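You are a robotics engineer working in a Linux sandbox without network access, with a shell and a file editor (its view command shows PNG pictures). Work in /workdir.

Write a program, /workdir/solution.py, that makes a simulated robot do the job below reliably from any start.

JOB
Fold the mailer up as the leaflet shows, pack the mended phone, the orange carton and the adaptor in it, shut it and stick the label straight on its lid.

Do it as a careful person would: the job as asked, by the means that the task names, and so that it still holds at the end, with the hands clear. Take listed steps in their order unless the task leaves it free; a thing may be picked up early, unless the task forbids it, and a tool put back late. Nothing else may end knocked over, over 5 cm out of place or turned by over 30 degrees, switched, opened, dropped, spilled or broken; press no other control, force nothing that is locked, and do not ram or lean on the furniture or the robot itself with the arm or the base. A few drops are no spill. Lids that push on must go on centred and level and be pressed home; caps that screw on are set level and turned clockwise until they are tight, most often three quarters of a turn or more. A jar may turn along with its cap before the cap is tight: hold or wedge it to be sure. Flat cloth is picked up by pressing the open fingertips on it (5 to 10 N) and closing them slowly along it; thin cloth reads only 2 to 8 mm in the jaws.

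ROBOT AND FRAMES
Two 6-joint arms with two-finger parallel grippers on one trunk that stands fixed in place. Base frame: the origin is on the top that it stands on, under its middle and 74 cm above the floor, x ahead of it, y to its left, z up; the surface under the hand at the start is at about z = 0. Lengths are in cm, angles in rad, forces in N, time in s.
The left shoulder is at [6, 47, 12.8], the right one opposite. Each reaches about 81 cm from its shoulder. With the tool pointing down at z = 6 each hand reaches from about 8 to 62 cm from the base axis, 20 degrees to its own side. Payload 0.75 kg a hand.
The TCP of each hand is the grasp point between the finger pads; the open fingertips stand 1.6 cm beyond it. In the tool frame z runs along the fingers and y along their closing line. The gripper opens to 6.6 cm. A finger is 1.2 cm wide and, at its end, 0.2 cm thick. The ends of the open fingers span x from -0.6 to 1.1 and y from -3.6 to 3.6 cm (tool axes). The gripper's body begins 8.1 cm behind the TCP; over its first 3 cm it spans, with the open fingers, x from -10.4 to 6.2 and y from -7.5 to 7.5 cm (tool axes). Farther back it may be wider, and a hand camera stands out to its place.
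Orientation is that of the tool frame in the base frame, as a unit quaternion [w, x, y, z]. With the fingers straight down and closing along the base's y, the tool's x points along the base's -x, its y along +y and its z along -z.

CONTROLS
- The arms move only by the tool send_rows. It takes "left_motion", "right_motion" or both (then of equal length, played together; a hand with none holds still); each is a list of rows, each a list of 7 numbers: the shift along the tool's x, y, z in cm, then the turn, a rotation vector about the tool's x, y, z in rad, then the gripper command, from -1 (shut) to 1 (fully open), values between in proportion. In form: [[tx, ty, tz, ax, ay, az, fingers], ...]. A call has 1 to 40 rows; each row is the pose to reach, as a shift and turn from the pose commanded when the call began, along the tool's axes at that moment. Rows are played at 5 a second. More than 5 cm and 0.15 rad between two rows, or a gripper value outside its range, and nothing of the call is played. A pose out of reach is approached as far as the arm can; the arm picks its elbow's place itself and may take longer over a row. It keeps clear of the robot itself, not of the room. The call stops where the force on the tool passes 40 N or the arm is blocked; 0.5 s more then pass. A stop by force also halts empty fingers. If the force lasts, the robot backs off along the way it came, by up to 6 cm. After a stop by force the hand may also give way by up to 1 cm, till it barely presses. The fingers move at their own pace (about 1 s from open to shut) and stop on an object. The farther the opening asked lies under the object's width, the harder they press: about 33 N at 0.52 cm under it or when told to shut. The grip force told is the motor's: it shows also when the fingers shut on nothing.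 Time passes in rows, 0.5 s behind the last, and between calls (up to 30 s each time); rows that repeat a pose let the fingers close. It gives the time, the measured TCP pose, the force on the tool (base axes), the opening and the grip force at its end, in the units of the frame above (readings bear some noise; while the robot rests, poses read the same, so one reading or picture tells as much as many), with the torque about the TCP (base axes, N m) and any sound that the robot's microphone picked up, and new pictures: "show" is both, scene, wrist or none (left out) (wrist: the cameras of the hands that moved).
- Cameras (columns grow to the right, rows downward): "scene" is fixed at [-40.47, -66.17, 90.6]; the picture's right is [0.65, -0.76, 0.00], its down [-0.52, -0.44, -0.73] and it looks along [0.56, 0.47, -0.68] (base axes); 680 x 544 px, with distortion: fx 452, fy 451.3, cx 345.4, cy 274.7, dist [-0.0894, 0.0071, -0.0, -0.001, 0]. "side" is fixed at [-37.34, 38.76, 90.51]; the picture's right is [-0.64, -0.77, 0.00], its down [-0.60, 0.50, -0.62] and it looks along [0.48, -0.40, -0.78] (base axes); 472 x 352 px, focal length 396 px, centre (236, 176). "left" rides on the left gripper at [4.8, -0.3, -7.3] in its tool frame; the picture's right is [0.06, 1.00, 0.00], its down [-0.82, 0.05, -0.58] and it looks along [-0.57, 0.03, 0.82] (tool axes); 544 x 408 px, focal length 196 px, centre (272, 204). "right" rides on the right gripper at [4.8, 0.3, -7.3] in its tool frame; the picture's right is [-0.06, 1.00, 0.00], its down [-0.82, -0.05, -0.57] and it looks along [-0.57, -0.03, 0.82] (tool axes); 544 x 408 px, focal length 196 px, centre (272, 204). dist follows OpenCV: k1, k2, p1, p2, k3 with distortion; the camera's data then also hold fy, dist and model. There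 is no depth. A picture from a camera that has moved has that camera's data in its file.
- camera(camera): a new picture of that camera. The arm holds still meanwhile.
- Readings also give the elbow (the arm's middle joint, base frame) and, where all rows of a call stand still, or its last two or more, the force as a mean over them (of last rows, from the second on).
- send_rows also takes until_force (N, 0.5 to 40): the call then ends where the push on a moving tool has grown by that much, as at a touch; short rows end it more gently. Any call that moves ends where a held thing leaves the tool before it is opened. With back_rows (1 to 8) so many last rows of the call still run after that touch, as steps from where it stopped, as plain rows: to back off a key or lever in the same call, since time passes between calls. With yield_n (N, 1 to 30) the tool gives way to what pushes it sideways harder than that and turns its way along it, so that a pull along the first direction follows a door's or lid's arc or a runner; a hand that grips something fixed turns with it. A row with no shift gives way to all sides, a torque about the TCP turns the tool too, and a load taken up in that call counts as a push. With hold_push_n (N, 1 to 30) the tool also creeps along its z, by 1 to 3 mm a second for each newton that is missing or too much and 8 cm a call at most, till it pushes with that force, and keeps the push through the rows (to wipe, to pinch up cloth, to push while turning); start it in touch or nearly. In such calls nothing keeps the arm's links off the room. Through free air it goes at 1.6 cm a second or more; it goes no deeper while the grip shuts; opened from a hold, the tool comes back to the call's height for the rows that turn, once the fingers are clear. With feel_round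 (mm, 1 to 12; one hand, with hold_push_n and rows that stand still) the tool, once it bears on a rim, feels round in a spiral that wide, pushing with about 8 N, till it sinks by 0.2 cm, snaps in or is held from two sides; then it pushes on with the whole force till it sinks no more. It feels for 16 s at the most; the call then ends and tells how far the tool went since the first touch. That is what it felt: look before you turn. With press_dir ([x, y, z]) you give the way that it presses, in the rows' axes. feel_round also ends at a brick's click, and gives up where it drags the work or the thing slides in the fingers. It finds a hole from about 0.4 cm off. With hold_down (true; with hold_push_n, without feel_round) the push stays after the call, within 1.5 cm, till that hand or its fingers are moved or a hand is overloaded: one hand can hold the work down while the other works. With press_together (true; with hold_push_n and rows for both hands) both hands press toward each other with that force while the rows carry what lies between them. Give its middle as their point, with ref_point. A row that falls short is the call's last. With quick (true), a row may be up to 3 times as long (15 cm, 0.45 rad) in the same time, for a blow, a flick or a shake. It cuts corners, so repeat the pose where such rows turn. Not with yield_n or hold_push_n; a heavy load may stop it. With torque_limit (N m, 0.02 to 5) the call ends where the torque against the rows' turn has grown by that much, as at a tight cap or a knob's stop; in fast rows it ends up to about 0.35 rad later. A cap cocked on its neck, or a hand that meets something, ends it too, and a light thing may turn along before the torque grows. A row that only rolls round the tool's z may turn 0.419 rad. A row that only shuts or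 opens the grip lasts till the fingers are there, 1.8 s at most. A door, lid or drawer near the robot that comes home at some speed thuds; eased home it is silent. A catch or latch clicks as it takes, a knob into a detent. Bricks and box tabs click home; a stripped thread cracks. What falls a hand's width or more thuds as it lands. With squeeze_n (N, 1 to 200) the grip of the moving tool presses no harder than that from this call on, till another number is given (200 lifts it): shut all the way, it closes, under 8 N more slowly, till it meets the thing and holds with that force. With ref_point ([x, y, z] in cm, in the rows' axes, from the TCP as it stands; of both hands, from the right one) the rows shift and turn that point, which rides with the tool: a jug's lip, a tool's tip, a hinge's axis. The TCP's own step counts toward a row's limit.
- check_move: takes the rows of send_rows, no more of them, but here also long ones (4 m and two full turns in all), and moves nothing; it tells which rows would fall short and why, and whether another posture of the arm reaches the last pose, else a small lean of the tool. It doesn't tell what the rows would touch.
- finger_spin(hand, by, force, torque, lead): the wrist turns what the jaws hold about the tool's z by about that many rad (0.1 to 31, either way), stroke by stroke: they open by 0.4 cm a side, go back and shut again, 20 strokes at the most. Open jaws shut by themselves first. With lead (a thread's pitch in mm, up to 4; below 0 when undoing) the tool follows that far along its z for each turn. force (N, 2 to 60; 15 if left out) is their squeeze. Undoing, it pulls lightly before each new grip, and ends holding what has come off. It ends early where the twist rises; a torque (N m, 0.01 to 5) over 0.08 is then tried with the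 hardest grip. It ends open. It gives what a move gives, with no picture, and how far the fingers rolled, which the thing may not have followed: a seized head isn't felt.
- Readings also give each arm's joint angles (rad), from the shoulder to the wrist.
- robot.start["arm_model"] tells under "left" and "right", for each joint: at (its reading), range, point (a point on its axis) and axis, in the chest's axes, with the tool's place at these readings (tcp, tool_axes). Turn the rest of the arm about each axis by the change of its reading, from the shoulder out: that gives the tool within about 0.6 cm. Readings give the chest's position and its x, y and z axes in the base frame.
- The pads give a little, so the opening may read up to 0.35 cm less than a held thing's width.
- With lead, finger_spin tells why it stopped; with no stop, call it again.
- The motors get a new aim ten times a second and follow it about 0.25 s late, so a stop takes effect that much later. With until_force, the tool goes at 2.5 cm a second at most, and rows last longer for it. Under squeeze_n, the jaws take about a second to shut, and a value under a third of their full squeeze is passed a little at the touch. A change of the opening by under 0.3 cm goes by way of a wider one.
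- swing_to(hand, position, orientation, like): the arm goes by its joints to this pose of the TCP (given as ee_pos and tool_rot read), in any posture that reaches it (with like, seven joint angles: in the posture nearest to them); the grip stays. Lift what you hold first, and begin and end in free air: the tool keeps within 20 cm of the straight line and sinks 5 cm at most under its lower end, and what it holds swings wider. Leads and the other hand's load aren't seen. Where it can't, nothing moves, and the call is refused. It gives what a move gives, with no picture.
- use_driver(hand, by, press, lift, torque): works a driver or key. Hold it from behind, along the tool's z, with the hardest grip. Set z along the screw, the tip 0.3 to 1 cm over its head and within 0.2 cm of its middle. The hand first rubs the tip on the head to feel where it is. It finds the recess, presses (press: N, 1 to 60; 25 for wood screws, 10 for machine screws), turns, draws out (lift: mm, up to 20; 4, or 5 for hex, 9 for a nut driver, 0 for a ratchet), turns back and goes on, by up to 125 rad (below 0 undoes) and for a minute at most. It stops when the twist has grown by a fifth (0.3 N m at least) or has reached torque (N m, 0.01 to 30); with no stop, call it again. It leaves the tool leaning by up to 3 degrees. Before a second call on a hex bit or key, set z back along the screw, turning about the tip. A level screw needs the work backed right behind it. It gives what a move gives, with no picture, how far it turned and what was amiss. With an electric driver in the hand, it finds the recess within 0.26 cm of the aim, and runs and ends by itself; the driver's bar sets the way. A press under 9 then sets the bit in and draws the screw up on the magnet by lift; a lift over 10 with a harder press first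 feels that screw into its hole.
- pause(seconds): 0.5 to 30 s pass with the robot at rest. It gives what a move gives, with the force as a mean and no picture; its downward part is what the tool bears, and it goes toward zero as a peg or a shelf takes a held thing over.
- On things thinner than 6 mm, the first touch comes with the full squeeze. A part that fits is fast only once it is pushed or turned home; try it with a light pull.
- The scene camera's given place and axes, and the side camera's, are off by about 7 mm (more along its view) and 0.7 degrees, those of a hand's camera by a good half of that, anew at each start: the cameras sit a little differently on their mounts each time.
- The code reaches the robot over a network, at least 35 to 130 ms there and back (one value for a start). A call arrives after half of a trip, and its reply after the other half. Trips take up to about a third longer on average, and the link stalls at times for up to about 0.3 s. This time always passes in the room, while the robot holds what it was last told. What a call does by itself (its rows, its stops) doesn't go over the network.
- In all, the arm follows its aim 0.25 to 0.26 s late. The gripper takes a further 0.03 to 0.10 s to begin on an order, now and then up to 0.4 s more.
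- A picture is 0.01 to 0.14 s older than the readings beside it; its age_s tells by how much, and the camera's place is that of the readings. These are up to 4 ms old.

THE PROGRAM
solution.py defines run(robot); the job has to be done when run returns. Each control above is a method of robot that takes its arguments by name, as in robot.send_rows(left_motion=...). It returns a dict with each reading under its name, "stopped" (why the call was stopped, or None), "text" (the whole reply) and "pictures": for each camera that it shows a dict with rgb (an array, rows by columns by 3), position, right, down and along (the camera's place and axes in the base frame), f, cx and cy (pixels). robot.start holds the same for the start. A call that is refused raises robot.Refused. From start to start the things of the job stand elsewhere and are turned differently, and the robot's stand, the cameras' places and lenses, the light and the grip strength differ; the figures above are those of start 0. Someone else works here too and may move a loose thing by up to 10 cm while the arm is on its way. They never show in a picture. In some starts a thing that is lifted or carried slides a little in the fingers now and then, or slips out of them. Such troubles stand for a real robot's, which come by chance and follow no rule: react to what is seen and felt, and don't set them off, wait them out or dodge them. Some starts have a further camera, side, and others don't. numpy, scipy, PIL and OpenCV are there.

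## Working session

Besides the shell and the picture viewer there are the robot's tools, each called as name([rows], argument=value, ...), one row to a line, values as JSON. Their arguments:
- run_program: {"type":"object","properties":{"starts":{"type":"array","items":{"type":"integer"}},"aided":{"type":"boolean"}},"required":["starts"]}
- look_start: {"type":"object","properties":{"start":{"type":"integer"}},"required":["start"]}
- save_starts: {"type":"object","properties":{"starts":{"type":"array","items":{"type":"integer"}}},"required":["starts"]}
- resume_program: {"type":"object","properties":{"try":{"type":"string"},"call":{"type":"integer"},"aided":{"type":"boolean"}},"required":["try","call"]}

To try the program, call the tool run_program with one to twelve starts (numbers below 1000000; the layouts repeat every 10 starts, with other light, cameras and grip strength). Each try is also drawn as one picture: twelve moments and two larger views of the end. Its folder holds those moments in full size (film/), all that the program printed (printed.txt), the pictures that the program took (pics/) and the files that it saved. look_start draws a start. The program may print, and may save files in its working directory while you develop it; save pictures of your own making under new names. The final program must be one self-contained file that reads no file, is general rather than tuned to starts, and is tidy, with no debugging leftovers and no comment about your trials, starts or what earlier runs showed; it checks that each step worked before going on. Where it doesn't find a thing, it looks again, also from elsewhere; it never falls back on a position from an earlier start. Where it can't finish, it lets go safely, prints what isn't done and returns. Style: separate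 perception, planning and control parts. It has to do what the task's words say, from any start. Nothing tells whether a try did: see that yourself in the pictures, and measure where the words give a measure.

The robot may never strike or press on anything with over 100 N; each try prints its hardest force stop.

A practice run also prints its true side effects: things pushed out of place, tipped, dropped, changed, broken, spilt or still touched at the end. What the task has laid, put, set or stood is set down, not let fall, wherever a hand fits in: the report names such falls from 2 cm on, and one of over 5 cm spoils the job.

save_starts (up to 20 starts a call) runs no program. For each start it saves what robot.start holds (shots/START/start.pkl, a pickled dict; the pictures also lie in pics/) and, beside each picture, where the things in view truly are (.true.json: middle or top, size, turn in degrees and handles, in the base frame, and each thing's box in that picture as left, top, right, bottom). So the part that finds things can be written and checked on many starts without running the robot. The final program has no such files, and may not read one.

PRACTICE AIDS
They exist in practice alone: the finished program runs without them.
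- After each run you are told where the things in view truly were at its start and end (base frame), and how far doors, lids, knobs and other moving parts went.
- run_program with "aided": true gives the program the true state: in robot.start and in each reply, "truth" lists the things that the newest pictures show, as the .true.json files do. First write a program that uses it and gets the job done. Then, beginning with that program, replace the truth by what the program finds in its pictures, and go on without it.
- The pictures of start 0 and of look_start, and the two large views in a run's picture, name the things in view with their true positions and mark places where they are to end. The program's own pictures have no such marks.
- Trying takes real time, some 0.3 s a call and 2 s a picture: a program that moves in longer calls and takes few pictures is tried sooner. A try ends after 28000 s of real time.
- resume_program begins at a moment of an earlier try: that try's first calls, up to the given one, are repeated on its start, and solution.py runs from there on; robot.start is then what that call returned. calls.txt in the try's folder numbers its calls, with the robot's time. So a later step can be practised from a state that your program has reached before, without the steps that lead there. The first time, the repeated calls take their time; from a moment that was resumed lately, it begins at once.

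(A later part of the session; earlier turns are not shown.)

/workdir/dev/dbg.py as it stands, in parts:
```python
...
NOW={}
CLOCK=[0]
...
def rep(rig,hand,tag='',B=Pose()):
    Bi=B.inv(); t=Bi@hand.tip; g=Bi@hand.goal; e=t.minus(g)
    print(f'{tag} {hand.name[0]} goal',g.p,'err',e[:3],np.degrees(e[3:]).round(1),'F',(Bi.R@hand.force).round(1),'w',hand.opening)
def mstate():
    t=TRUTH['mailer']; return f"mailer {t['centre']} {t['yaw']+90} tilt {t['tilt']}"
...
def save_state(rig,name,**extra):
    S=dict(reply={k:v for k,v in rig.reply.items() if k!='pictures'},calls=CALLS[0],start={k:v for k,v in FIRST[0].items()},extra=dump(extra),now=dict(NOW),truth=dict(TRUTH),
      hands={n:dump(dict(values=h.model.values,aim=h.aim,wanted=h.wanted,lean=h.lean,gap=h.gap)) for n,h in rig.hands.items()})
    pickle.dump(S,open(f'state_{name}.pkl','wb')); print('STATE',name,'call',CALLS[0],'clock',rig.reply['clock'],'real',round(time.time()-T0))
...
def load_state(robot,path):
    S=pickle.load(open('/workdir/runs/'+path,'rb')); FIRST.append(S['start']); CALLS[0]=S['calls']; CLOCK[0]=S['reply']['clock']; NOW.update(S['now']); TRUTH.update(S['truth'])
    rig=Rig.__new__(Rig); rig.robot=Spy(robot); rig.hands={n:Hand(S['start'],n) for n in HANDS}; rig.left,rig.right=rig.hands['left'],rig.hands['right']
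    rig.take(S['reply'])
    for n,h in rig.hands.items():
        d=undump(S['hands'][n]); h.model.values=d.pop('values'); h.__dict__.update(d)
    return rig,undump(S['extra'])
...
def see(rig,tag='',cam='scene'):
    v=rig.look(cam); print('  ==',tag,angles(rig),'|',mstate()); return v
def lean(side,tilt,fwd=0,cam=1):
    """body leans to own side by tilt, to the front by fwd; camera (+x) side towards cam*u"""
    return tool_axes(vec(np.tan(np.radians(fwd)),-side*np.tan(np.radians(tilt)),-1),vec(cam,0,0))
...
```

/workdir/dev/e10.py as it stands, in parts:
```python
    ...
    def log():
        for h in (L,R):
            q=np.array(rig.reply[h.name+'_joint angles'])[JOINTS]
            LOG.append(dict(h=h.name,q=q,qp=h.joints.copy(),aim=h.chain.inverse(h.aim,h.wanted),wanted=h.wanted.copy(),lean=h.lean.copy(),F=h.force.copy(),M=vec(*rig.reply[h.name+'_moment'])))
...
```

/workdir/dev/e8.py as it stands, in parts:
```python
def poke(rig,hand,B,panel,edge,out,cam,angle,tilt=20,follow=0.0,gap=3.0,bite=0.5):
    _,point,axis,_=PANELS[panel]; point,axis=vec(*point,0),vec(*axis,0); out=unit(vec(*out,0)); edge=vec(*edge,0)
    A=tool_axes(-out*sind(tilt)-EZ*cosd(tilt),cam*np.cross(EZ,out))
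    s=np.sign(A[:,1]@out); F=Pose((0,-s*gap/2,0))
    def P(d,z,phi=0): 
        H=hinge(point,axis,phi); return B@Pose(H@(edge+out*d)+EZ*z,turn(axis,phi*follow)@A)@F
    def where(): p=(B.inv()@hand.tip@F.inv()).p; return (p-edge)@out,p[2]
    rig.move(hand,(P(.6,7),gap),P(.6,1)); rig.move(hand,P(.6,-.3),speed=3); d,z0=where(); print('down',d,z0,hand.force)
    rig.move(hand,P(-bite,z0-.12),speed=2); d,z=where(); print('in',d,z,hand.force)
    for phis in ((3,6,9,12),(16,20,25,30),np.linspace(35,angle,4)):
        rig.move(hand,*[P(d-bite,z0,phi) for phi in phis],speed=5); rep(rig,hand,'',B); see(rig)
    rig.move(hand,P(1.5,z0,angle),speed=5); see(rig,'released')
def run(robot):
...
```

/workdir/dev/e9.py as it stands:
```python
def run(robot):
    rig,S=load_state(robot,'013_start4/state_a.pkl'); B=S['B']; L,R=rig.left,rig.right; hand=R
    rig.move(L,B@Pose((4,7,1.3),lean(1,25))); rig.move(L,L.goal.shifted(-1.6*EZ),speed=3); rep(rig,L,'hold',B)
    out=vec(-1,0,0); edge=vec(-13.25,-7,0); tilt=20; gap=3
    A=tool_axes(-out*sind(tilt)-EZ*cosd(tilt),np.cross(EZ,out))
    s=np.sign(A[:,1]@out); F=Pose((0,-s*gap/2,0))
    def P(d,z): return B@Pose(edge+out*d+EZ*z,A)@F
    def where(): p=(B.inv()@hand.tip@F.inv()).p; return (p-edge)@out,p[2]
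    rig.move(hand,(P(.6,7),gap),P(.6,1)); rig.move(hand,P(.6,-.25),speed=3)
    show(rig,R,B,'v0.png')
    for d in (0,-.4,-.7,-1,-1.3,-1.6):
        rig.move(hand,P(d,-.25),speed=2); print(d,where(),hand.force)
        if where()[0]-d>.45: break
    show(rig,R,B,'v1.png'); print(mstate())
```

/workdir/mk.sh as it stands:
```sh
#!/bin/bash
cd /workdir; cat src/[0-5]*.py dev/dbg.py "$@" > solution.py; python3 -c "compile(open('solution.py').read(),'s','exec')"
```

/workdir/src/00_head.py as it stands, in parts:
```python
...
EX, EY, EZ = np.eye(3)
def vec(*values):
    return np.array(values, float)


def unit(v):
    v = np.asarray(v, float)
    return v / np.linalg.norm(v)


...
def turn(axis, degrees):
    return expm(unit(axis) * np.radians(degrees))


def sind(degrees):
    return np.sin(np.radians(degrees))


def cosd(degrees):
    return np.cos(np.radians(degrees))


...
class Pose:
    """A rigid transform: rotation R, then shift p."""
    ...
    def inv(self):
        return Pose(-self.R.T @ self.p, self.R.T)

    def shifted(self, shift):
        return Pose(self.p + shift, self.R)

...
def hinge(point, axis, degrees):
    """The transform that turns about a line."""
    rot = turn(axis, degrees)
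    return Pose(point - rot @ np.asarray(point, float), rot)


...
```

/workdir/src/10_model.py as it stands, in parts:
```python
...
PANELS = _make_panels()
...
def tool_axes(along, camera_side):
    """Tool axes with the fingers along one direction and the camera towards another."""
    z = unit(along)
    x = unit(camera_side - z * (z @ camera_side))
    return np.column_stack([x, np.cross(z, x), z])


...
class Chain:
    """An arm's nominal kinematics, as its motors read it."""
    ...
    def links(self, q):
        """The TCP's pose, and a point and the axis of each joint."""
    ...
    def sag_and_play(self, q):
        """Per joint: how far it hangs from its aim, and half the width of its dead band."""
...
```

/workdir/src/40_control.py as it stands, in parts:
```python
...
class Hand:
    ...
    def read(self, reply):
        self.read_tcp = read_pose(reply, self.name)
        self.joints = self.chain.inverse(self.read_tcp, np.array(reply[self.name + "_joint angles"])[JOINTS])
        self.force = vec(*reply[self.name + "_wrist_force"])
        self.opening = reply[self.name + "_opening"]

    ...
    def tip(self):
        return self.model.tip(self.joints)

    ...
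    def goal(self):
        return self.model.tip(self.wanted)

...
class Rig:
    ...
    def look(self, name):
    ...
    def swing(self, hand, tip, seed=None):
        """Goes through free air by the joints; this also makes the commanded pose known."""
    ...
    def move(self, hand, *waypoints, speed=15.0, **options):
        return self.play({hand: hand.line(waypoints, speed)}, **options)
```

```bash
cd /workdir && cat > an5.py <<'E'
import pickle,sys
exec(open('src/00_head.py').read()); exec(open('src/10_model.py').read())
np.set_printoptions(precision=2,suppress=True,linewidth=200)
for run in ('015_start4','015_start8'):
    LOG,st=pickle.load(open(f'runs/{run}/log.pkl','rb'))
    for hn in ('left','right'):
        ch=Chain(st,hn); D=[l for l in LOG if l['h']==hn]
        E=[];T=[];LV=[];LN=[];W=[]
        for l in D:
            pose,pts,ax=ch.links(l['q']); tau=np.einsum('ij,ij->i',ax,np.cross((pose.p-pts)/100,l['F'])+l['M'])
            q=l['qp']
            E.append((q-l['aim'])*1000); T.append(tau); LN.append(l['lean']); W.append((q-l['wanted'])*1000)
            LV.append(np.einsum('ij,ij->i',ax,np.cross(pose@vec(-1,0,-11)-pts,-EZ)))
        E,T,LV,LN,W=map(np.array,(E,T,LV,LN,W))
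        print(run,hn,'resid mean',W.mean(0),'sd',W.std(0))
        for j in range(6):
            A=np.c_[T[:,j],np.ones(len(E)),LV[:,j] if j in(1,2,3,4) else 0*LV[:,j]]; c=np.linalg.lstsq(A,E[:,j],rcond=None)[0]
            A2=np.c_[LN[:,j],LN[:,j]*abs(LV[:,j])]; c2=np.linalg.lstsq(A2,T[:,j],rcond=None)[0]
            print('  j',j,'K=%.1f'%(1000/c[0]),'sag',c[1:],'res %.2f'%np.std(A@c-E[:,j]),'| fric',c2,'res %.2f'%np.std(A2@c2-T[:,j]),'tau+ %.2f tau- %.2f'%(np.median(T[LN[:,j]>0,j]),np.median(T[LN[:,j]<0,j])),'lever',LV[:,j].min().round(),LV[:,j].max().round())
E
python3 an5.py
```

```text
015_start4 left resid mean [-0.26 -2.23 -0.99  1.    0.24  0.72] sd [2.58 3.55 3.69 2.61 3.43 4.66]
  j 0 K=768.3 sag [-0.53  0.  ] res 3.13 | fric [-0.19  0.  ] res 0.71 tau+ -0.25 tau- 0.21 lever 0.0 0.0
  j 1 K=1016.8 sag [-1.03  0.35] res 9.37 | fric [-1.24  0.03] res 0.93 tau+ 0.57 tau- 0.03 lever 17.0 47.0
  j 2 K=343.4 sag [-9.59  0.59] res 3.96 | fric [ 0.16 -0.1 ] res 0.85 tau+ -3.08 tau- 3.14 lever 27.0 35.0
  j 3 K=599.5 sag [2.   1.27] res 4.33 | fric [ 0.07 -0.04] res 0.44 tau+ -0.23 tau- -0.03 lever -6.0 3.0
  j 4 K=-1761.9 sag [-0.51  0.4 ] res 4.57 | fric [0.18 0.16] res 1.51 tau+ 0.17 tau- -1.40 lever -2.0 6.0
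  j 5 K=-28.5 sag [0.73 0.  ] res 5.54 | fric [-0.01  0.03] res 0.03 tau+ 0.01 tau- 0.00 lever -0.0 1.0
015_start4 right resid mean [-0.21 -1.61 -0.85  0.38 -0.9   0.27] sd [4.51 4.11 4.42 3.32 3.84 6.7 ]
  j 0 K=1501.4 sag [0.01 0.  ] res 4.98 | fric [-0.06  0.  ] res 0.78 tau+ -0.17 tau- 0.21 lever 0.0 0.0
  j 1 K=208.5 sag [3.21 0.17] res 10.16 | fric [ 0.34 -0.02] res 0.86 tau+ 0.54 tau- 0.18 lever 10.0 46.0
  j 2 K=387.2 sag [-11.17   0.63] res 4.69 | fric [-2.57  0.  ] res 1.04 tau+ -2.78 tau- 2.89 lever 28.0 35.0
  j 3 K=-611.4 sag [1.25 1.54] res 3.82 | fric [-0.17  0.05] res 0.32 tau+ -0.08 tau- 0.02 lever -6.0 5.0
  j 4 K=-1194.4 sag [-0.97  0.23] res 4.66 | fric [ 1.11 -0.23] res 1.50 tau+ 1.53 tau- -0.95 lever -2.0 5.0
  j 5 K=10.7 sag [0.45 0.  ] res 6.04 | fric [-0.01  0.01] res 0.04 tau+ -0.01 tau- 0.00 lever -0.0 1.0
015_start8 left resid mean [ 0.38 -1.81 -1.61  0.55 -0.66  1.05] sd [3.24 2.44 3.19 3.2  3.05 3.7 ]
  j 0 K=421.7 sag [0.26 0.  ] res 4.27 | fric [-0.2  0. ] res 0.64 tau+ -0.34 tau- 0.16 lever 0.0 0.0
  j 1 K=224.0 sag [-0.38  0.31] res 9.62 | fric [-1.13  0.02] res 0.75 tau+ 0.34 tau- 0.26 lever 17.0 47.0
  j 2 K=327.2 sag [-0.17  0.28] res 2.47 | fric [ 0.7 -0.1] res 0.91 tau+ -2.83 tau- 2.50 lever 28.0 35.0
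  j 3 K=434.6 sag [1.26 1.15] res 4.84 | fric [ 0.11 -0.05] res 0.35 tau+ -0.07 tau- -0.03 lever -6.0 3.0
  j 4 K=-691.3 sag [-1.91  0.5 ] res 4.80 | fric [0.05 0.15] res 1.44 tau+ -0.11 tau- -1.24 lever -2.0 6.0
  j 5 K=-159.2 sag [0.9 0. ] res 5.52 | fric [-0.02  0.04] res 0.03 tau+ -0.00 tau- 0.00 lever -0.0 1.0
015_start8 right resid mean [-0.01 -0.88 -1.77  0.12  0.15  0.08] sd [3.06 2.77 4.18 2.85 3.19 5.6 ]
  j 0 K=1044.8 sag [0.23 0.  ] res 4.02 | fric [-0.05  0.  ] res 0.76 tau+ -0.23 tau- 0.16 lever 0.0 0.0
  j 1 K=181.9 sag [2.25 0.21] res 9.39 | fric [ 0.23 -0.02] res 0.81 tau+ 0.46 tau- 0.37 lever 10.0 46.0
  j 2 K=436.2 sag [-4.6  0.4] res 2.94 | fric [ 0.05 -0.08] res 0.99 tau+ -2.66 tau- 2.77 lever 28.0 35.0
  j 3 K=1188.8 sag [0.28 1.19] res 3.65 | fric [-0.15  0.03] res 0.32 tau+ -0.19 tau- 0.04 lever -6.0 5.0
  j 4 K=-1690.0 sag [-0.12  0.34] res 4.48 | fric [ 1.07 -0.22] res 1.46 tau+ 1.28 tau- -0.93 lever -2.0 5.0
  j 5 K=12.2 sag [0.56 0.  ] res 5.23 | fric [-0. -0.] res 0.05 tau+ -0.00 tau- 0.00 lever -0.0 1.0
```

```bash
cd /workdir && cat > an5.py <<'E'
import pickle,sys
exec(open('src/00_head.py').read()); exec(open('src/10_model.py').read())
np.set_printoptions(precision=1,suppress=True,linewidth=200)
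for run in ('015_start4','015_start8'):
    LOG,st=pickle.load(open(f'runs/{run}/log.pkl','rb'))
    for hn in ('left','right'):
        ch=Chain(st,hn); D=[l for l in LOG if l['h']==hn]
        E=np.array([(l['qp']-l['aim'])*1000 for l in D]); LN=np.array([l['lean'] for l in D]); big=np.arange(len(D))%4==0
        SP=np.array([ch.sag_and_play(l['q']) for l in D])*1000; W=E-SP[:,0]
        Q=np.array([(l['qp']-l['q'])*1000 for l in D])
        print(run,hn,'q diff',Q.mean(0),Q.std(0),'model play',SP[:,1].mean(0))
        for nm,m in(('big',big),('small',~big)):
            print('  ',nm,'play',-(W*LN)[m].mean(0),'sd',(W*LN)[m].std(0),'mean',(W+LN*SP[:,1])[m].mean(0))
        if hn=='right': print((W*LN)[:16].T)
E
python3 an5.py
```

```text
015_start4 left q diff [-0.8  0.2 -0.2  0.1  0.4 -0.6] [1.  0.8 1.  1.1 1.2 1.7] model play [1.8 9.1 9.  3.6 4.2 4.5]
   big play [1.6 7.7 6.9 3.7 1.5 3.6] sd [2.7 6.3 3.8 2.5 3.9 4.7] mean [-0.1 -3.  -1.2  1.4  0.6  0.7]
   small play [2.2 8.3 9.1 3.7 3.9 3.2] sd [2.5 4.4 3.6 2.9 2.9 4.5] mean [-0.3 -2.  -0.9  0.9  0.1  0.7]
015_start4 right q diff [-0.1  0.1  0.1 -0.  -0.4 -0.3] [0.9 0.9 1.  1.1 1.3 1.5] model play [ 1.8 10.2  9.   3.6  4.2  4.5]
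   big play [ 3.5 10.   7.8  3.6  4.8  6.3] sd [5.3 8.1 4.5 3.7 5.1 8.2] mean [-0.8 -2.8 -0.   0.6 -1.5 -1.2]
   small play [1.8 9.9 7.1 2.1 2.7 1.8] sd [4.1 4.4 4.1 2.9 3.2 5.4] mean [-0.  -1.2 -1.1  0.3 -0.7  0.8]
[[ -0.1  -0.4  -1.1   0.2   3.4  -3.2  -1.   -1.2   2.7   1.2  -1.4  -3.4 -10.9 -11.2  -3.8  -4.9]
 [  1.1 -11.   -4.8 -10.  -14.7 -15.6 -14.4 -15.9  -9.8  -4.3 -10.   -5.5 -25.  -17.9 -10.6  -9.5]
 [ -7.   -6.   -7.1  -5.3 -15.  -15.1  -8.6  -5.4  -8.7   0.6  -8.2  -7.8 -13.4  -8.3  -0.3  -1.9]
 [ -1.9   0.6  -0.9  -3.   -1.1  -7.3  -1.4  -1.4  -1.1  -3.4  -0.5  -2.1  -1.5  -1.5  -4.2   1.4]
 [ -9.8  -1.4  -4.8   1.    1.7 -12.8  -5.2  -1.7   2.6  -1.   -1.8  -3.9  -6.3  -0.7  -0.7  -0.3]
 [  1.4  -5.5   0.7  -2.3   0.7  -7.1   1.4  -4.1  -7.7   3.5  -2.3   1.9 -29.2   3.1  -6.2  -5.2]]
015_start8 left q diff [-0.1  0.6  0.1  0.1 -0.  -0.4] [1.  0.9 1.1 1.3 1.2 1.5] model play [1.8 9.1 9.  3.6 4.2 4.5]
   big play [ 3.5 10.   7.   3.   4.4  4.5] sd [2.9 4.2 3.7 3.7 3.4 4.2] mean [-0.6 -2.  -1.4  1.5 -1.  -0.1]
   small play [3.8 9.2 7.7 4.1 4.5 3.9] sd [2.5 4.4 3.1 3.  3.  3.7] mean [ 0.7 -1.7 -1.7  0.2 -0.6  1.4]
015_start8 right q diff [ 0.2  0.1  0.5 -0.1 -0.2 -0.3] [1.2 0.8 1.  1.1 1.3 1.7] model play [ 1.8 10.2  9.   3.6  4.2  4.5]
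   big play [1.8 9.1 5.9 2.8 5.1 4.5] sd [3.7 4.5 3.2 3.3 2.7 8.9] mean [ 1.1 -1.3 -0.8 -0.2 -0.3 -0.4]
   small play [ 3.3 10.2  5.9  2.4  2.8  3.2] sd [2.4 4.2 3.4 2.4 3.  3.7] mean [-0.4 -0.7 -2.1  0.2  0.3  0.2]
[[  0.1  -1.8  -4.9   1.1  -0.   -3.1  -2.2  -2.3  -2.7  -3.5  -4.7  -3.2 -13.3  -8.1  -5.9  -4.9]
 [ -4.   -9.7  -7.  -12.  -12.4 -13.2 -13.  -16.   -9.1  -6.3  -9.7 -10.2 -15.2 -15.9 -15.2  -9.4]
 [ -6.9  -5.   -8.   -9.3  -6.1  -5.9  -3.8  -4.4  -8.7  -3.7  -9.2  -3.6   0.4  -4.6  -8.2   0.3]
 [  2.   -1.3   1.9  -0.7   3.3  -0.3  -1.6  -1.6  -4.7  -2.2  -3.6  -4.1  -5.2  -4.9  -0.1  -3.4]
 [ -4.2  -6.   -1.7  -6.   -2.9  -1.8  -2.    1.5  -3.5   2.6  -0.9  -2.9  -3.2  -3.2  -6.5   3. ]
 [ -2.   -4.9  -3.5   2.6   4.5  -5.6   1.7  -3.9  -2.6  -2.5  -7.2   1.3 -33.8   4.   -4.8  -2.6]]
```

```bash
cd /workdir && cat > dev/e11.py <<'E'
def poke(rig,hand,B,panel,edge,out,cam,angle,tilt=20,follow=0.0,gap=3.0,push=5):
    _,point,axis,_=PANELS[panel]; point,axis=vec(*point,0),vec(*axis,0); out=unit(vec(*out,0)); edge=vec(*edge,0)
    A=tool_axes(-out*sind(tilt)-EZ*cosd(tilt),cam*np.cross(EZ,out))
    s=np.sign(A[:,1]@out); F=Pose((0,-s*gap/2,0))
    def P(d,z,phi=0): 
        H=hinge(point,axis,phi); return B@Pose(H@(edge+out*d)+EZ*z,turn(axis,phi*follow)@A)@F
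    def where(): p=(B.inv()@hand.tip@F.inv()).p; return (p-edge)@out,p[2]
    rig.move(hand,(P(.6,7),gap),P(.6,1)); rig.move(hand,P(.6,-.3),speed=3); d,z0=where(); print('down',d,z0,hand.force)
    pd=lambda:(hand.aim.R.T@B.R@-out).tolist()
    rig.move(hand,*[P(.3,z0-.1)]*10,hold_push_n=push,press_dir=pd()); d,z=where(); print('in',d,z,hand.force,CLOCK[0]); print(rig.reply['text'][:600])
    rig.move(hand,*[P(.3,z0,phi) for phi in np.linspace(0,angle,16)],speed=3,hold_push_n=push,press_dir=pd()); rep(rig,hand,'',B); see(rig); print(CLOCK[0])
    rig.move(hand,P(3,z0,angle),speed=5); rep(rig,hand,'',B); see(rig,'released')
    rig.swing(hand,hand.goal); rep(rig,hand,'',B)
def run(robot):
    rig,S=load_state(robot,'013_start4/state_a.pkl'); B=S['B']; L,R=rig.left,rig.right; hand=R
    rig.move(L,B@Pose((4,7,1.3),lean(1,25))); rig.move(L,L.goal.shifted(-1.6*EZ),speed=3); rep(rig,L,'hold',B)
    poke(rig,R,B,'front',(-13.25,-7),(-1,0),1,50)
    save_state(rig,'b',B=B)
E
./mk.sh dev/e11.py
```

```text
(no output)
```

resume_program(try="013_start4", call=32, aided=true)

```text
start 4: the program ran to its end; ended at 81 s after 10 calls; force stops 0; side effects: send box is still touched; picture: runs/016_start4/film.png
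truly, at the start (base frame, cm): mailer middle [17.5, -6.2, 0.2], turned -90.0 degrees; mended phone middle [5.6, 23.2, 0.8], turned -80.0 degrees; mailer inside top [17.9, -6.2, 0.3], turned -90.0 degrees; orange carton middle [15.2, 32.7, 0.8], turned -48.0 degrees; adaptor middle [33.2, 15.6, 1.1], turned -78.0 degrees; label middle [29.4, -33.5, 7.5], turned -90.0 degrees; mailer lid middle [36.8, -6.2, 0.2], turned to -0.0 degrees (shut 90.0, open 0.0); mailer back wall middle [27.3, -6.2, 0.2], turned to -0.0 degrees (shut 90.0, open 0.0); mailer right lid wing middle [36.8, -18.0, 0.2], turned to 0.0 degrees (shut 90.0, open 0.0); mailer tuck flap middle [46.0, -6.2, 0.2], turned to -0.0 degrees (shut 90.0, open 0.0); mailer right back ear middle [27.1, -18.9, 0.2], turned to 0.0 degrees (shut 90.0, open 0.0); mailer left lid wing middle [36.8, 5.7, 0.2], turned to 0.0 degrees (shut 90.0, open 0.0); brown tape roll middle [54.5, 40.0, 2.4], turned -90.0 degrees; mailer left back ear middle [27.1, 6.6, 0.2], turned to 0.0 degrees (shut 90.0, open 0.0); mailer right outer wall middle [17.5, -20.1, 0.2], turned to 0.0 degrees (shut 90.0, open 0.0); label feeder middle [33.2, -33.4, 3.8], turned -90.0 degrees
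truly, at the end (base frame, cm): mailer middle [21.0, -5.2, 0.2], turned -89.0 degrees; mended phone middle [5.6, 23.2, 0.8], turned -80.0 degrees; mailer inside top [21.4, -5.2, 0.3], turned -89.0 degrees; orange carton middle [15.2, 32.7, 0.8], turned -48.0 degrees; adaptor middle [33.2, 15.6, 1.1], turned -78.0 degrees; label middle [29.4, -33.5, 7.5], turned -90.0 degrees; mailer left outer wall middle [20.7, 8.7, 0.2], turned to 0.0 degrees (shut 90.0, open 0.0); mailer left back ear middle [30.3, 7.8, 0.2], turned to 0.0 degrees (shut 90.0, open 0.0); mailer back wall middle [30.7, -4.9, 0.2], turned to 0.0 degrees (shut 90.0, open 0.0); mailer left wall top middle [20.6, 12.6, 0.2], turned to 0.0 degrees (shut 90.0, open 0.0); mailer right front ear middle [11.8, -18.2, 0.2], turned to 0.0 degrees (shut 90.0, open 0.0); mailer front wall middle [11.4, -5.4, 0.2], turned to 0.1 degrees (shut 90.0, open 0.0); mailer left front ear middle [11.1, 7.3, 0.2], turned to 0.0 degrees (shut 90.0, open 0.0); mailer left inner wall middle [20.5, 16.4, 0.2], turned to 0.0 degrees (shut 90.0, open 0.0); mailer left lid wing middle [40.0, 7.2, 0.2], turned to 0.0 degrees (shut 90.0, open 0.0); mailer right outer wall middle [21.4, -19.1, 0.2], turned to 0.1 degrees (shut 90.0, open 0.0)
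truly, parts that move: mailer lid turns from 90 (shut) to 0 (open) degrees: -0 at the start, -0 to -0 on the way, 0 at the end; mailer back wall turns from 90 (shut) to 0 (open) degrees: -0 at the start, -0 to -0 on the way, 0 at the end; mailer right lid wing turns from 90 (shut) to 0 (open) degrees: 0 at the start, 0 to 0 on the way, 0 at the end; mailer tuck flap turns from 90 (shut) to 0 (open) degrees: -0 at the start, -0 to -0 on the way, -0 at the end; mailer right back ear turns from 90 (shut) to 0 (open) degrees: 0 at the start, 0 to 0 on the way, 0 at the end; mailer left lid wing turns from 90 (shut) to 0 (open) degrees: 0 at the start, 0 to 0 on the way, 0 at the end; mailer left back ear turns from 90 (shut) to 0 (open) degrees: 0 at the start, 0 to 0 on the way, 0 at the end; mailer right outer wall turns from 90 (shut) to 0 (open) degrees: 0 at the start, 0 to 0.1 on the way, 0.1 at the end
hold l goal [ 4.   7.  -0.3] err [-0.06 -0.1   0.53] [-0.8 -0.  -0.3] F [-0.5  3.2 12.8] w 0.0
down 0.678128576459784 -0.13945737236926237 [-0.8  0.9  8.6]
in -0.45427628597561664 -0.13271609339440893 [-6.7  7.5 -2.5] 74.4
clock: 74.4
left_ee_pos: [24.56, 2.53, 2.08]
left_tool_rot: [0.231, 0.973, 0.02, -0.012]
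left_wrist_force: [-0.7, 3.5, 12.9]
left_mean force: [-1.12, 3.45, 12.68]
left_moment: [0.21, 0.05, -0.14]
left_opening: 0.0
left_finger_force: 25.9
left_joint angles: [1.082, 0.379, 0.0, 1.861, 0.454, 0.536, -2.368]
left_elbow: [13.79, 32.31, 38.5]
right_ee_pos: [9.17, -12.06, 2.29]
right_tool_rot: [-0.129, 0.729, -0.659, 0.133]
right_wrist_force: [-6.7, 7.5, -2.5]
right_mean force: [-3.92, 9.04, -2.11]
right_moment: [-0.32, -0.13, -0.07]
right_opening: 3.01
right_finger_force: 1.4
right_joint angles: [1.
 r goal [-9.5  -7.    6.04] err [5.58 0.08 0.16] [0.6 0.4 0.5] F [ 0.2  0.5 -7.4] w 2.98
  ==   | mailer [21.0, -5.2, 0.2] 1.0 tilt 0
78.3
 r goal [-11.23  -7.     8.11] err [5.63 0.07 0.05] [0.5 0.4 0.1] F [ 0.9  1.  -6.5] w 2.98
  == released  | mailer [21.0, -5.2, 0.2] 1.0 tilt 0
 r goal [-11.23  -7.     8.11] err [-0.02  0.17  0.36] [0.7 0.1 0.1] F [ 0.8 -1.6 -5.1] w 2.98
STATE b call 42 clock 80.9 real 24
```

```bash
cd /workdir && python3 - <<'E'
s=open('dev/e11.py').read()
s=s.replace("; print(rig.reply['text'][:600])","").replace("push=5","push=11").replace("-1.6*EZ","-1.8*EZ")
s=s.replace("""    rig.move(hand,*[P(.3,z0,phi) for phi in np.linspace(0,angle,16)],speed=3,hold_push_n=push,press_dir=pd()); rep(rig,hand,'',B); see(rig); print(CLOCK[0])
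""","""    for a,b in((0,5),(5,12),(12,20),(20,30),(30,angle)):
        rig.move(hand,*[P(.3,z0,phi) for phi in np.linspace(a,b,5)],speed=3,hold_push_n=push,press_dir=pd()); rep(rig,hand,'',B); print(where()); see(rig)
        if NOW['front'][0]<1: break
""")
open('dev/e11.py','w').write(s)
E
./mk.sh dev/e11.py
```

```text
(no output)
```

resume_program(try="013_start4", call=32, aided=true)

```text
start 4: the program ran to its end; ended at 80 s after 10 calls; force stops 0; side effects: send box is still touched; picture: runs/017_start4/film.png
truly, at the start (base frame, cm): mailer middle [17.5, -6.2, 0.2], turned -90.0 degrees; mended phone middle [5.6, 23.2, 0.8], turned -80.0 degrees; mailer inside top [17.9, -6.2, 0.3], turned -90.0 degrees; orange carton middle [15.2, 32.7, 0.8], turned -48.0 degrees; adaptor middle [33.2, 15.6, 1.1], turned -78.0 degrees; label middle [29.4, -33.5, 7.5], turned -90.0 degrees; mailer lid middle [36.8, -6.2, 0.2], turned to -0.0 degrees (shut 90.0, open 0.0); mailer back wall middle [27.3, -6.2, 0.2], turned to -0.0 degrees (shut 90.0, open 0.0); mailer right lid wing middle [36.8, -18.0, 0.2], turned to 0.0 degrees (shut 90.0, open 0.0); mailer tuck flap middle [46.0, -6.2, 0.2], turned to -0.0 degrees (shut 90.0, open 0.0); mailer right back ear middle [27.1, -18.9, 0.2], turned to 0.0 degrees (shut 90.0, open 0.0); mailer left lid wing middle [36.8, 5.7, 0.2], turned to 0.0 degrees (shut 90.0, open 0.0); brown tape roll middle [54.5, 40.0, 2.4], turned -90.0 degrees; mailer left back ear middle [27.1, 6.6, 0.2], turned to 0.0 degrees (shut 90.0, open 0.0); mailer right outer wall middle [17.5, -20.1, 0.2], turned to 0.0 degrees (shut 90.0, open 0.0); label feeder middle [33.2, -33.4, 3.8], turned -90.0 degrees
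truly, at the end (base frame, cm): mailer middle [21.3, -5.3, 0.2], turned -87.0 degrees; mended phone middle [5.6, 23.2, 0.8], turned -80.0 degrees; mailer inside top [21.7, -5.3, 0.3], turned -87.0 degrees; orange carton middle [15.2, 32.7, 0.8], turned -48.0 degrees; adaptor middle [33.2, 15.6, 1.1], turned -78.0 degrees; label middle [29.4, -33.5, 7.5], turned -90.0 degrees; mailer left outer wall middle [20.6, 8.6, 0.2], turned to 0.0 degrees (shut 90.0, open 0.0); mailer left back ear middle [30.3, 7.9, 0.2], turned to 0.1 degrees (shut 90.0, open 0.0); mailer back wall middle [31.0, -4.8, 0.2], turned to 0.0 degrees (shut 90.0, open 0.0); mailer left wall top middle [20.5, 12.5, 0.2], turned to 0.0 degrees (shut 90.0, open 0.0); mailer front wall middle [11.6, -5.8, 0.2], turned to 0.1 degrees (shut 90.0, open 0.0); mailer right front ear middle [12.4, -18.5, 0.2], turned to 0.1 degrees (shut 90.0, open 0.0); mailer left front ear middle [11.1, 7.0, 0.2], turned to 0.0 degrees (shut 90.0, open 0.0); mailer left inner wall middle [20.3, 16.3, 0.2], turned to 0.0 degrees (shut 90.0, open 0.0); mailer left lid wing middle [40.0, 7.5, 0.2], turned to 0.0 degrees (shut 90.0, open 0.0); mailer lid middle [40.5, -4.4, 0.2], turned to -0.0 degrees (shut 90.0, open 0.0)
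truly, parts that move: mailer lid turns from 90 (shut) to 0 (open) degrees: -0 at the start, -0 to -0 on the way, -0 at the end; mailer back wall turns from 90 (shut) to 0 (open) degrees: -0 at the start, -0 to -0 on the way, 0 at the end; mailer right lid wing turns from 90 (shut) to 0 (open) degrees: 0 at the start, 0 to 0 on the way, 0 at the end; mailer tuck flap turns from 90 (shut) to 0 (open) degrees: -0 at the start, -0 to -0 on the way, -0 at the end; mailer right back ear turns from 90 (shut) to 0 (open) degrees: 0 at the start, 0 to 0.1 on the way, 0.1 at the end; mailer left lid wing turns from 90 (shut) to 0 (open) degrees: 0 at the start, 0 to 0 on the way, 0 at the end; mailer left back ear turns from 90 (shut) to 0 (open) degrees: 0 at the start, 0 to 0.1 on the way, 0.1 at the end; mailer right outer wall turns from 90 (shut) to 0 (open) degrees: 0 at the start, 0 to 0.1 on the way, 0 at the end
hold l goal [ 4.   7.  -0.5] err [-0.04 -0.1   0.71] [-0.9  0.  -0.2] F [-1.1  4.9 15.5] w 0.0
down 0.6730211981898044 -0.13694439469185893 [-1.   1.9  7.5]
in -0.9614985712291926 -0.1403601616795641 [-8.9  7.8 -0.3] 74.4
 r goal [-12.11  -7.     1.02] err [3.68 0.11 0.14] [0.2 0.2 0. ] F [-0.3  1.6 -6.9] w 2.98
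(np.float64(-3.402950433710469), np.float64(0.6513819926318302))
  ==   | mailer [21.3, -5.3, 0.2] 3.0 tilt 0
 r goal [-11.23  -7.     8.11] err [3.69 0.11 0.16] [ 0.4 -0.   0.4] F [ 0.2  1.  -6.8] w 2.98
  == released  | mailer [21.3, -5.3, 0.2] 3.0 tilt 0
 r goal [-11.23  -7.     8.11] err [0.07 0.17 0.42] [ 0.6 -0.2  0.5] F [ 0.3 -3.2 -3.6] w 2.98
STATE b call 42 clock 79.6 real 36
```

```bash
cd /workdir && cat > dev/e12.py <<'E'
def run(robot):
    rig,S=load_state(robot,'013_start4/state_a.pkl'); B=S['B']; L,R=rig.left,rig.right; hand=R
    rig.move(L,B@Pose((8,-2,1.3),lean(1,25,-15))); rig.move(L,L.goal.shifted(-1.9*EZ),speed=3); rep(rig,L,'hold',B)
    out=vec(-1,0,0); edge=vec(-13.25,-5,0); gap=3
    for tilt in (20,8):
        A=tool_axes(-out*sind(tilt)-EZ*cosd(tilt),np.cross(EZ,out))
        s=np.sign(A[:,1]@out); F=Pose((0,-s*gap/2,0))
        def P(d,z): return B@Pose(edge+out*d+EZ*z,A)@F
        def where(): p=(B.inv()@hand.tip@F.inv()).p; return (p-edge).round(2)
        rig.move(hand,(P(.6,5),gap),P(.6,1)); rig.move(hand,P(.6,-.25),speed=3); z0=where()[2]
        rig.move(hand,P(-1.6,z0-.1),speed=2); print(where(),hand.force)
        for z in (0,.15,.3,.5,.8,1.3,2):
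            rig.move(hand,P(-1.6-z*z/14,z0+z),speed=2); v=rig.look('right'); print(z,where(),hand.force,hand.opening,NOW['front'],mstate())
            if z>.3 and NOW['front'][0]<.5: break
        if NOW['front'][0]>1: break
    save_state(rig,'b',B=B)
E
./mk.sh dev/e12.py
```

```text
(no output)
```

resume_program(try="013_start4", call=32, aided=true)

```text
start 4: the program ran to its end; ended at 87 s after 24 calls; force stops 0; side effects: send box back is still touched; picture: runs/018_start4/film.png
truly, at the start (base frame, cm): mailer middle [17.5, -6.2, 0.2], turned -90.0 degrees; mended phone middle [5.6, 23.2, 0.8], turned -80.0 degrees; mailer inside top [17.9, -6.2, 0.3], turned -90.0 degrees; orange carton middle [15.2, 32.7, 0.8], turned -48.0 degrees; adaptor middle [33.2, 15.6, 1.1], turned -78.0 degrees; label middle [29.4, -33.5, 7.5], turned -90.0 degrees; mailer lid middle [36.8, -6.2, 0.2], turned to -0.0 degrees (shut 90.0, open 0.0); mailer back wall middle [27.3, -6.2, 0.2], turned to -0.0 degrees (shut 90.0, open 0.0); mailer right lid wing middle [36.8, -18.0, 0.2], turned to 0.0 degrees (shut 90.0, open 0.0); mailer tuck flap middle [46.0, -6.2, 0.2], turned to -0.0 degrees (shut 90.0, open 0.0); mailer right back ear middle [27.1, -18.9, 0.2], turned to 0.0 degrees (shut 90.0, open 0.0); mailer left lid wing middle [36.8, 5.7, 0.2], turned to 0.0 degrees (shut 90.0, open 0.0); brown tape roll middle [54.5, 40.0, 2.4], turned -90.0 degrees; mailer left back ear middle [27.1, 6.6, 0.2], turned to 0.0 degrees (shut 90.0, open 0.0); mailer right outer wall middle [17.5, -20.1, 0.2], turned to 0.0 degrees (shut 90.0, open 0.0); label feeder middle [33.2, -33.4, 3.8], turned -90.0 degrees
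truly, at the end (base frame, cm): mailer middle [20.9, -5.1, 0.2], turned -89.0 degrees; mended phone middle [5.6, 23.2, 0.8], turned -80.0 degrees; mailer inside top [21.3, -5.1, 0.3], turned -89.0 degrees; orange carton middle [15.2, 32.7, 0.8], turned -48.0 degrees; adaptor middle [33.2, 15.6, 1.1], turned -78.0 degrees; label middle [29.4, -33.5, 7.5], turned -90.0 degrees; mailer back wall middle [30.6, -5.0, 0.2], turned to 0.0 degrees (shut 90.0, open 0.0); mailer front wall middle [11.3, -5.3, 0.2], turned to 0.0 degrees (shut 90.0, open 0.0); mailer right front ear middle [11.6, -18.1, 0.2], turned to 0.0 degrees (shut 90.0, open 0.0); mailer right back ear middle [30.7, -17.7, 0.2], turned to 0.0 degrees (shut 90.0, open 0.0); mailer lid middle [40.2, -4.8, 0.2], turned to 0.0 degrees (shut 90.0, open 0.0); mailer left back ear middle [30.3, 7.8, 0.2], turned to 0.0 degrees (shut 90.0, open 0.0); mailer right outer wall middle [21.2, -19.0, 0.2], turned to 0.0 degrees (shut 90.0, open 0.0); mailer right lid wing middle [40.4, -16.7, 0.2], turned to 0.0 degrees (shut 90.0, open 0.0); mailer left outer wall middle [20.7, 8.8, 0.2], turned to 0.0 degrees (shut 90.0, open 0.0); mailer right wall top middle [21.2, -22.9, 0.2], turned to -0.0 degrees (shut 90.0, open 0.0)
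truly, parts that move: mailer lid turns from 90 (shut) to 0 (open) degrees: -0 at the start, -0 to -0 on the way, 0 at the end; mailer back wall turns from 90 (shut) to 0 (open) degrees: -0 at the start, -0 to -0 on the way, 0 at the end; mailer right lid wing turns from 90 (shut) to 0 (open) degrees: 0 at the start, 0 to 0 on the way, 0 at the end; mailer tuck flap turns from 90 (shut) to 0 (open) degrees: -0 at the start, -0 to -0 on the way, -0 at the end; mailer right back ear turns from 90 (shut) to 0 (open) degrees: 0 at the start, 0 to 0 on the way, 0 at the end; mailer left lid wing turns from 90 (shut) to 0 (open) degrees: 0 at the start, 0 to 0 on the way, 0 at the end; mailer left back ear turns from 90 (shut) to 0 (open) degrees: 0 at the start, 0 to 0 on the way, 0 at the end; mailer right outer wall turns from 90 (shut) to 0 (open) degrees: 0 at the start, 0 to 0 on the way, 0 at the end
hold l goal [ 8.  -2.  -0.6] err [-0.11 -0.15  0.95] [-1.   0.3  0.1] F [ 1.   2.6 14.8] w 0.0
   >> call 36 right hand out of reach, approached as far as the arm can: row 1 (row 1: the arm would meet the robot's body; short by 0.4 cm and 0.0 rad)
[1.47 0.29 2.57] [ 0.   0.  -7.1]
0 [1.48 0.29 2.68] [-0.5  1.1 -6.7] 2.98 (0.0, 74.6) mailer [20.9, -5.1, 0.2] 1.0 tilt 0
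0.15 [1.49 0.28 2.87] [-0.9  0.8 -7.1] 2.98 (0.0, 75.6) mailer [20.9, -5.1, 0.2] 1.0 tilt 0
0.3 [1.58 0.34 3.02] [-0.6  2.  -7.1] 2.98 (0.0, 76.6) mailer [20.9, -5.1, 0.2] 1.0 tilt 0
0.5 [1.62 0.32 3.13] [-0.2  2.4 -7.9] 2.98 (0.0, 77.6) mailer [20.9, -5.1, 0.2] 1.0 tilt 0
[1.6  0.29 2.47] [-1.4  1.6 -7.2]
0 [1.61 0.3  2.56] [ 0.   1.1 -7.9] 2.98 (0.0, 83.5) mailer [20.9, -5.1, 0.2] 1.0 tilt 0
0.15 [1.61 0.33 2.7 ] [-0.4  3.2 -6.9] 2.98 (0.0, 84.5) mailer [20.9, -5.1, 0.2] 1.0 tilt 0
0.3 [1.6  0.25 2.83] [ 0.4  0.3 -8. ] 2.98 (0.0, 85.5) mailer [20.9, -5.1, 0.2] 1.0 tilt 0
0.5 [1.67 0.23 3.05] [-0.2  0.1 -7.3] 2.98 (0.0, 86.6) mailer [20.9, -5.1, 0.2] 1.0 tilt 0
STATE b call 56 clock 86.6 real 48
```

```bash
cd /workdir && sed -i 's/vec(-13.25,-5,0)/vec(-13.25,-8,0)/; s/Pose((8,-2,1.3),lean(1,25,-15))/Pose((4,4,1.3),lean(1,25,-15))/' dev/e12.py && ./mk.sh dev/e12.py
```

```text
(no output)
```

resume_program(try="013_start4", call=32, aided=true)

```text
start 4: the program ran to its end; ended at 93 s after 36 calls; force stops 0; side effects: send box is still touched; picture: runs/019_start4/film.png
truly, at the start (base frame, cm): mailer middle [17.5, -6.2, 0.2], turned -90.0 degrees; mended phone middle [5.6, 23.2, 0.8], turned -80.0 degrees; mailer inside top [17.9, -6.2, 0.3], turned -90.0 degrees; orange carton middle [15.2, 32.7, 0.8], turned -48.0 degrees; adaptor middle [33.2, 15.6, 1.1], turned -78.0 degrees; label middle [29.4, -33.5, 7.5], turned -90.0 degrees; mailer lid middle [36.8, -6.2, 0.2], turned to -0.0 degrees (shut 90.0, open 0.0); mailer back wall middle [27.3, -6.2, 0.2], turned to -0.0 degrees (shut 90.0, open 0.0); mailer right lid wing middle [36.8, -18.0, 0.2], turned to 0.0 degrees (shut 90.0, open 0.0); mailer tuck flap middle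 [46.0, -6.2, 0.2], turned to -0.0 degrees (shut 90.0, open 0.0); mailer right back ear middle [27.1, -18.9, 0.2], turned to 0.0 degrees (shut 90.0, open 0.0); mailer left lid wing middle [36.8, 5.7, 0.2], turned to 0.0 degrees (shut 90.0, open 0.0); brown tape roll middle [54.5, 40.0, 2.4], turned -90.0 degrees; mailer left back ear middle [27.1, 6.6, 0.2], turned to 0.0 degrees (shut 90.0, open 0.0); mailer right outer wall middle [17.5, -20.1, 0.2], turned to 0.0 degrees (shut 90.0, open 0.0); label feeder middle [33.2, -33.4, 3.8], turned -90.0 degrees
truly, at the end (base frame, cm): mailer middle [21.2, -5.3, 0.2], turned -88.0 degrees; mended phone middle [5.6, 23.2, 0.8], turned -80.0 degrees; mailer inside top [21.6, -5.3, 0.3], turned -88.0 degrees; orange carton middle [15.2, 32.7, 0.8], turned -48.0 degrees; adaptor middle [33.2, 15.6, 1.1], turned -78.0 degrees; label middle [29.4, -33.5, 7.5], turned -90.0 degrees; mailer right front ear middle [12.1, -18.4, 0.2], turned to 0.0 degrees (shut 90.0, open 0.0); mailer back wall middle [30.9, -5.0, 0.2], turned to 0.0 degrees (shut 90.0, open 0.0); mailer front wall middle [11.5, -5.6, 0.2], turned to -0.0 degrees (shut 90.0, open 0.0); mailer left back ear middle [30.3, 7.8, 0.2], turned to 0.1 degrees (shut 90.0, open 0.0); mailer left outer wall middle [20.7, 8.6, 0.2], turned to 0.2 degrees (shut 90.0, open 0.0); mailer right outer wall middle [21.7, -19.2, 0.2], turned to 0.1 degrees (shut 90.0, open 0.0); mailer left wall top middle [20.5, 12.5, 0.2], turned to -0.0 degrees (shut 90.0, open 0.0); mailer right wall top middle [21.8, -23.1, 0.2], turned to -0.0 degrees (shut 90.0, open 0.0); mailer left front ear middle [11.2, 7.1, 0.2], turned to 0.0 degrees (shut 90.0, open 0.0); mailer lid middle [40.4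, -4.6, 0.2], turned to -0.0 degrees (shut 90.0, open 0.0)
truly, parts that move: mailer lid turns from 90 (shut) to 0 (open) degrees: -0 at the start, -0 to -0 on the way, -0 at the end; mailer back wall turns from 90 (shut) to 0 (open) degrees: -0 at the start, -0 to 0.9 on the way, 0 at the end; mailer right lid wing turns from 90 (shut) to 0 (open) degrees: 0 at the start, 0 to 0 on the way, 0 at the end; mailer tuck flap turns from 90 (shut) to 0 (open) degrees: -0 at the start, -0 to -0 on the way, -0 at the end; mailer right back ear turns from 90 (shut) to 0 (open) degrees: 0 at the start, 0 to 0 on the way, 0 at the end; mailer left lid wing turns from 90 (shut) to 0 (open) degrees: 0 at the start, 0 to 0 on the way, 0 at the end; mailer left back ear turns from 90 (shut) to 0 (open) degrees: 0 at the start, 0 to 0.1 on the way, 0.1 at the end; mailer right outer wall turns from 90 (shut) to 0 (open) degrees: 0 at the start, 0 to 0.1 on the way, 0.1 at the end
hold l goal [ 4.   4.  -0.6] err [-0.02 -0.03  0.93] [-0.8  0.   0.2] F [-0.8  7.4 18.4] w 0.0
[ 0.46  0.19 -0.12] [-8.2  7.2 -0.6]
0 [ 0.47  0.18 -0.08] [-5.7 -3.  -6.8] 3.04 (0.3, 74.5) mailer [20.9, -5.1, 0.2] 1.0 tilt 0
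0.15 [ 0.51  0.17 -0.02] [-4.9 -2.6 -7.6] 3.04 (0.8, 75.5) mailer [21.0, -5.1, 0.2] 1.0 tilt 0
0.3 [0.51 0.19 0.07] [-5.8 -2.3 -7.5] 3.04 (1.5, 76.5) mailer [21.0, -5.2, 0.2] 1.0 tilt 0
0.5 [1.64 0.25 0.36] [ 0.9  0.6 -7.9] 2.98 (0.9, 77.5) mailer [21.0, -5.2, 0.2] 1.0 tilt 0
0.8 [1.7  0.27 0.71] [-0.1  1.5 -8.7] 2.98 (0.9, 78.5) mailer [21.0, -5.2, 0.2] 1.0 tilt 0
1.3 [1.73 0.21 1.22] [ 0.3  0.  -6.8] 2.98 (0.9, 79.7) mailer [21.0, -5.2, 0.2] 1.0 tilt 0
2 [1.85 0.19 1.91] [ 0.   0.3 -8.1] 2.98 (0.9, 81.0) mailer [21.0, -5.2, 0.2] 1.0 tilt 0
[ 0.59  0.26 -0.19] [-7.1 -8.4  1.8]
0 [ 0.62  0.26 -0.08] [-5.2  5.6 -7.3] 3.04 (1.3, 86.8) mailer [21.0, -5.2, 0.2] 1.0 tilt 0
0.15 [ 0.66  0.23 -0.03] [-5.2  1.9 -8.2] 3.04 (1.8, 87.8) mailer [21.1, -5.2, 0.2] 1.0 tilt 0
0.3 [0.69 0.16 0.1 ] [-6.1  1.2 -7.8] 3.04 (2.7, 88.8) mailer [21.1, -5.2, 0.2] 2.0 tilt 0
0.5 [0.72 0.13 0.2 ] [-4.5  0.8 -8.7] 3.04 (3.5, 89.8) mailer [21.1, -5.3, 0.2] 2.0 tilt 0
0.8 [0.76 0.08 0.44] [ -4.   -0.4 -10. ] 3.04 (5.3, 90.8) mailer [21.1, -5.3, 0.2] 2.0 tilt 0
1.3 [0.86 0.05 0.94] [-4.4  0.3 -9.9] 3.04 (7.1, 92.0) mailer [21.2, -5.3, 0.2] 2.0 tilt 1
2 [1.93 0.32 1.9 ] [ 0.7  0.4 -7.1] 2.98 (-0.0, 93.2) mailer [21.2, -5.3, 0.2] 2.0 tilt 0
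STATE b call 68 clock 93.2 real 69
```

```bash
cd /workdir
cat > dev/e12.py <<'E'
def run(robot):
    rig,S=load_state(robot,'013_start4/state_a.pkl'); B=S['B']; L,R=rig.left,rig.right; hand=R
    rig.move(L,B@Pose((-2,5,1.3),lean(1,30,-10))); rig.move(L,L.goal.shifted(-1.7*EZ),speed=3); rep(rig,L,'hold',B)
    out=vec(-1,0,0); edge=vec(-13.25,-8.5,0); gap=3
    def P(d,z,tilt):
        A=tool_axes(-out*sind(tilt)-EZ*cosd(tilt),np.cross(EZ,out)); return B@Pose(edge+out*d+EZ*z,A)@F
    F=Pose((0,-gap/2,0))
    def where(): p=(B.inv()@hand.tip@F.inv()).p; return (p-edge).round(2)
    def tell(tag): rig.look('right'); print(tag,where(),hand.force,hand.opening,NOW['front'],mstate())
    rig.move(hand,(P(.6,5,9),gap),P(.6,1,9)); rig.move(hand,P(.6,-.3,9),speed=3); z0=where()[2]; tell('down')
    rig.move(hand,P(-1.4,z0-.1,9),speed=2); tell('in')
    for t in (15,22,30,38):
        rig.move(hand,P(-1.4,z0-.05+.3*sind(t-9),t),speed=2); tell(t)
    for d,z in ((-1.8,.3),(-2.2,.6),(-2.5,1.5)):
        rig.move(hand,P(d,z0+z,38),speed=2); tell((d,z))
    save_state(rig,'b',B=B)
E
./mk.sh dev/e12.py
```

```text
(no output)
```

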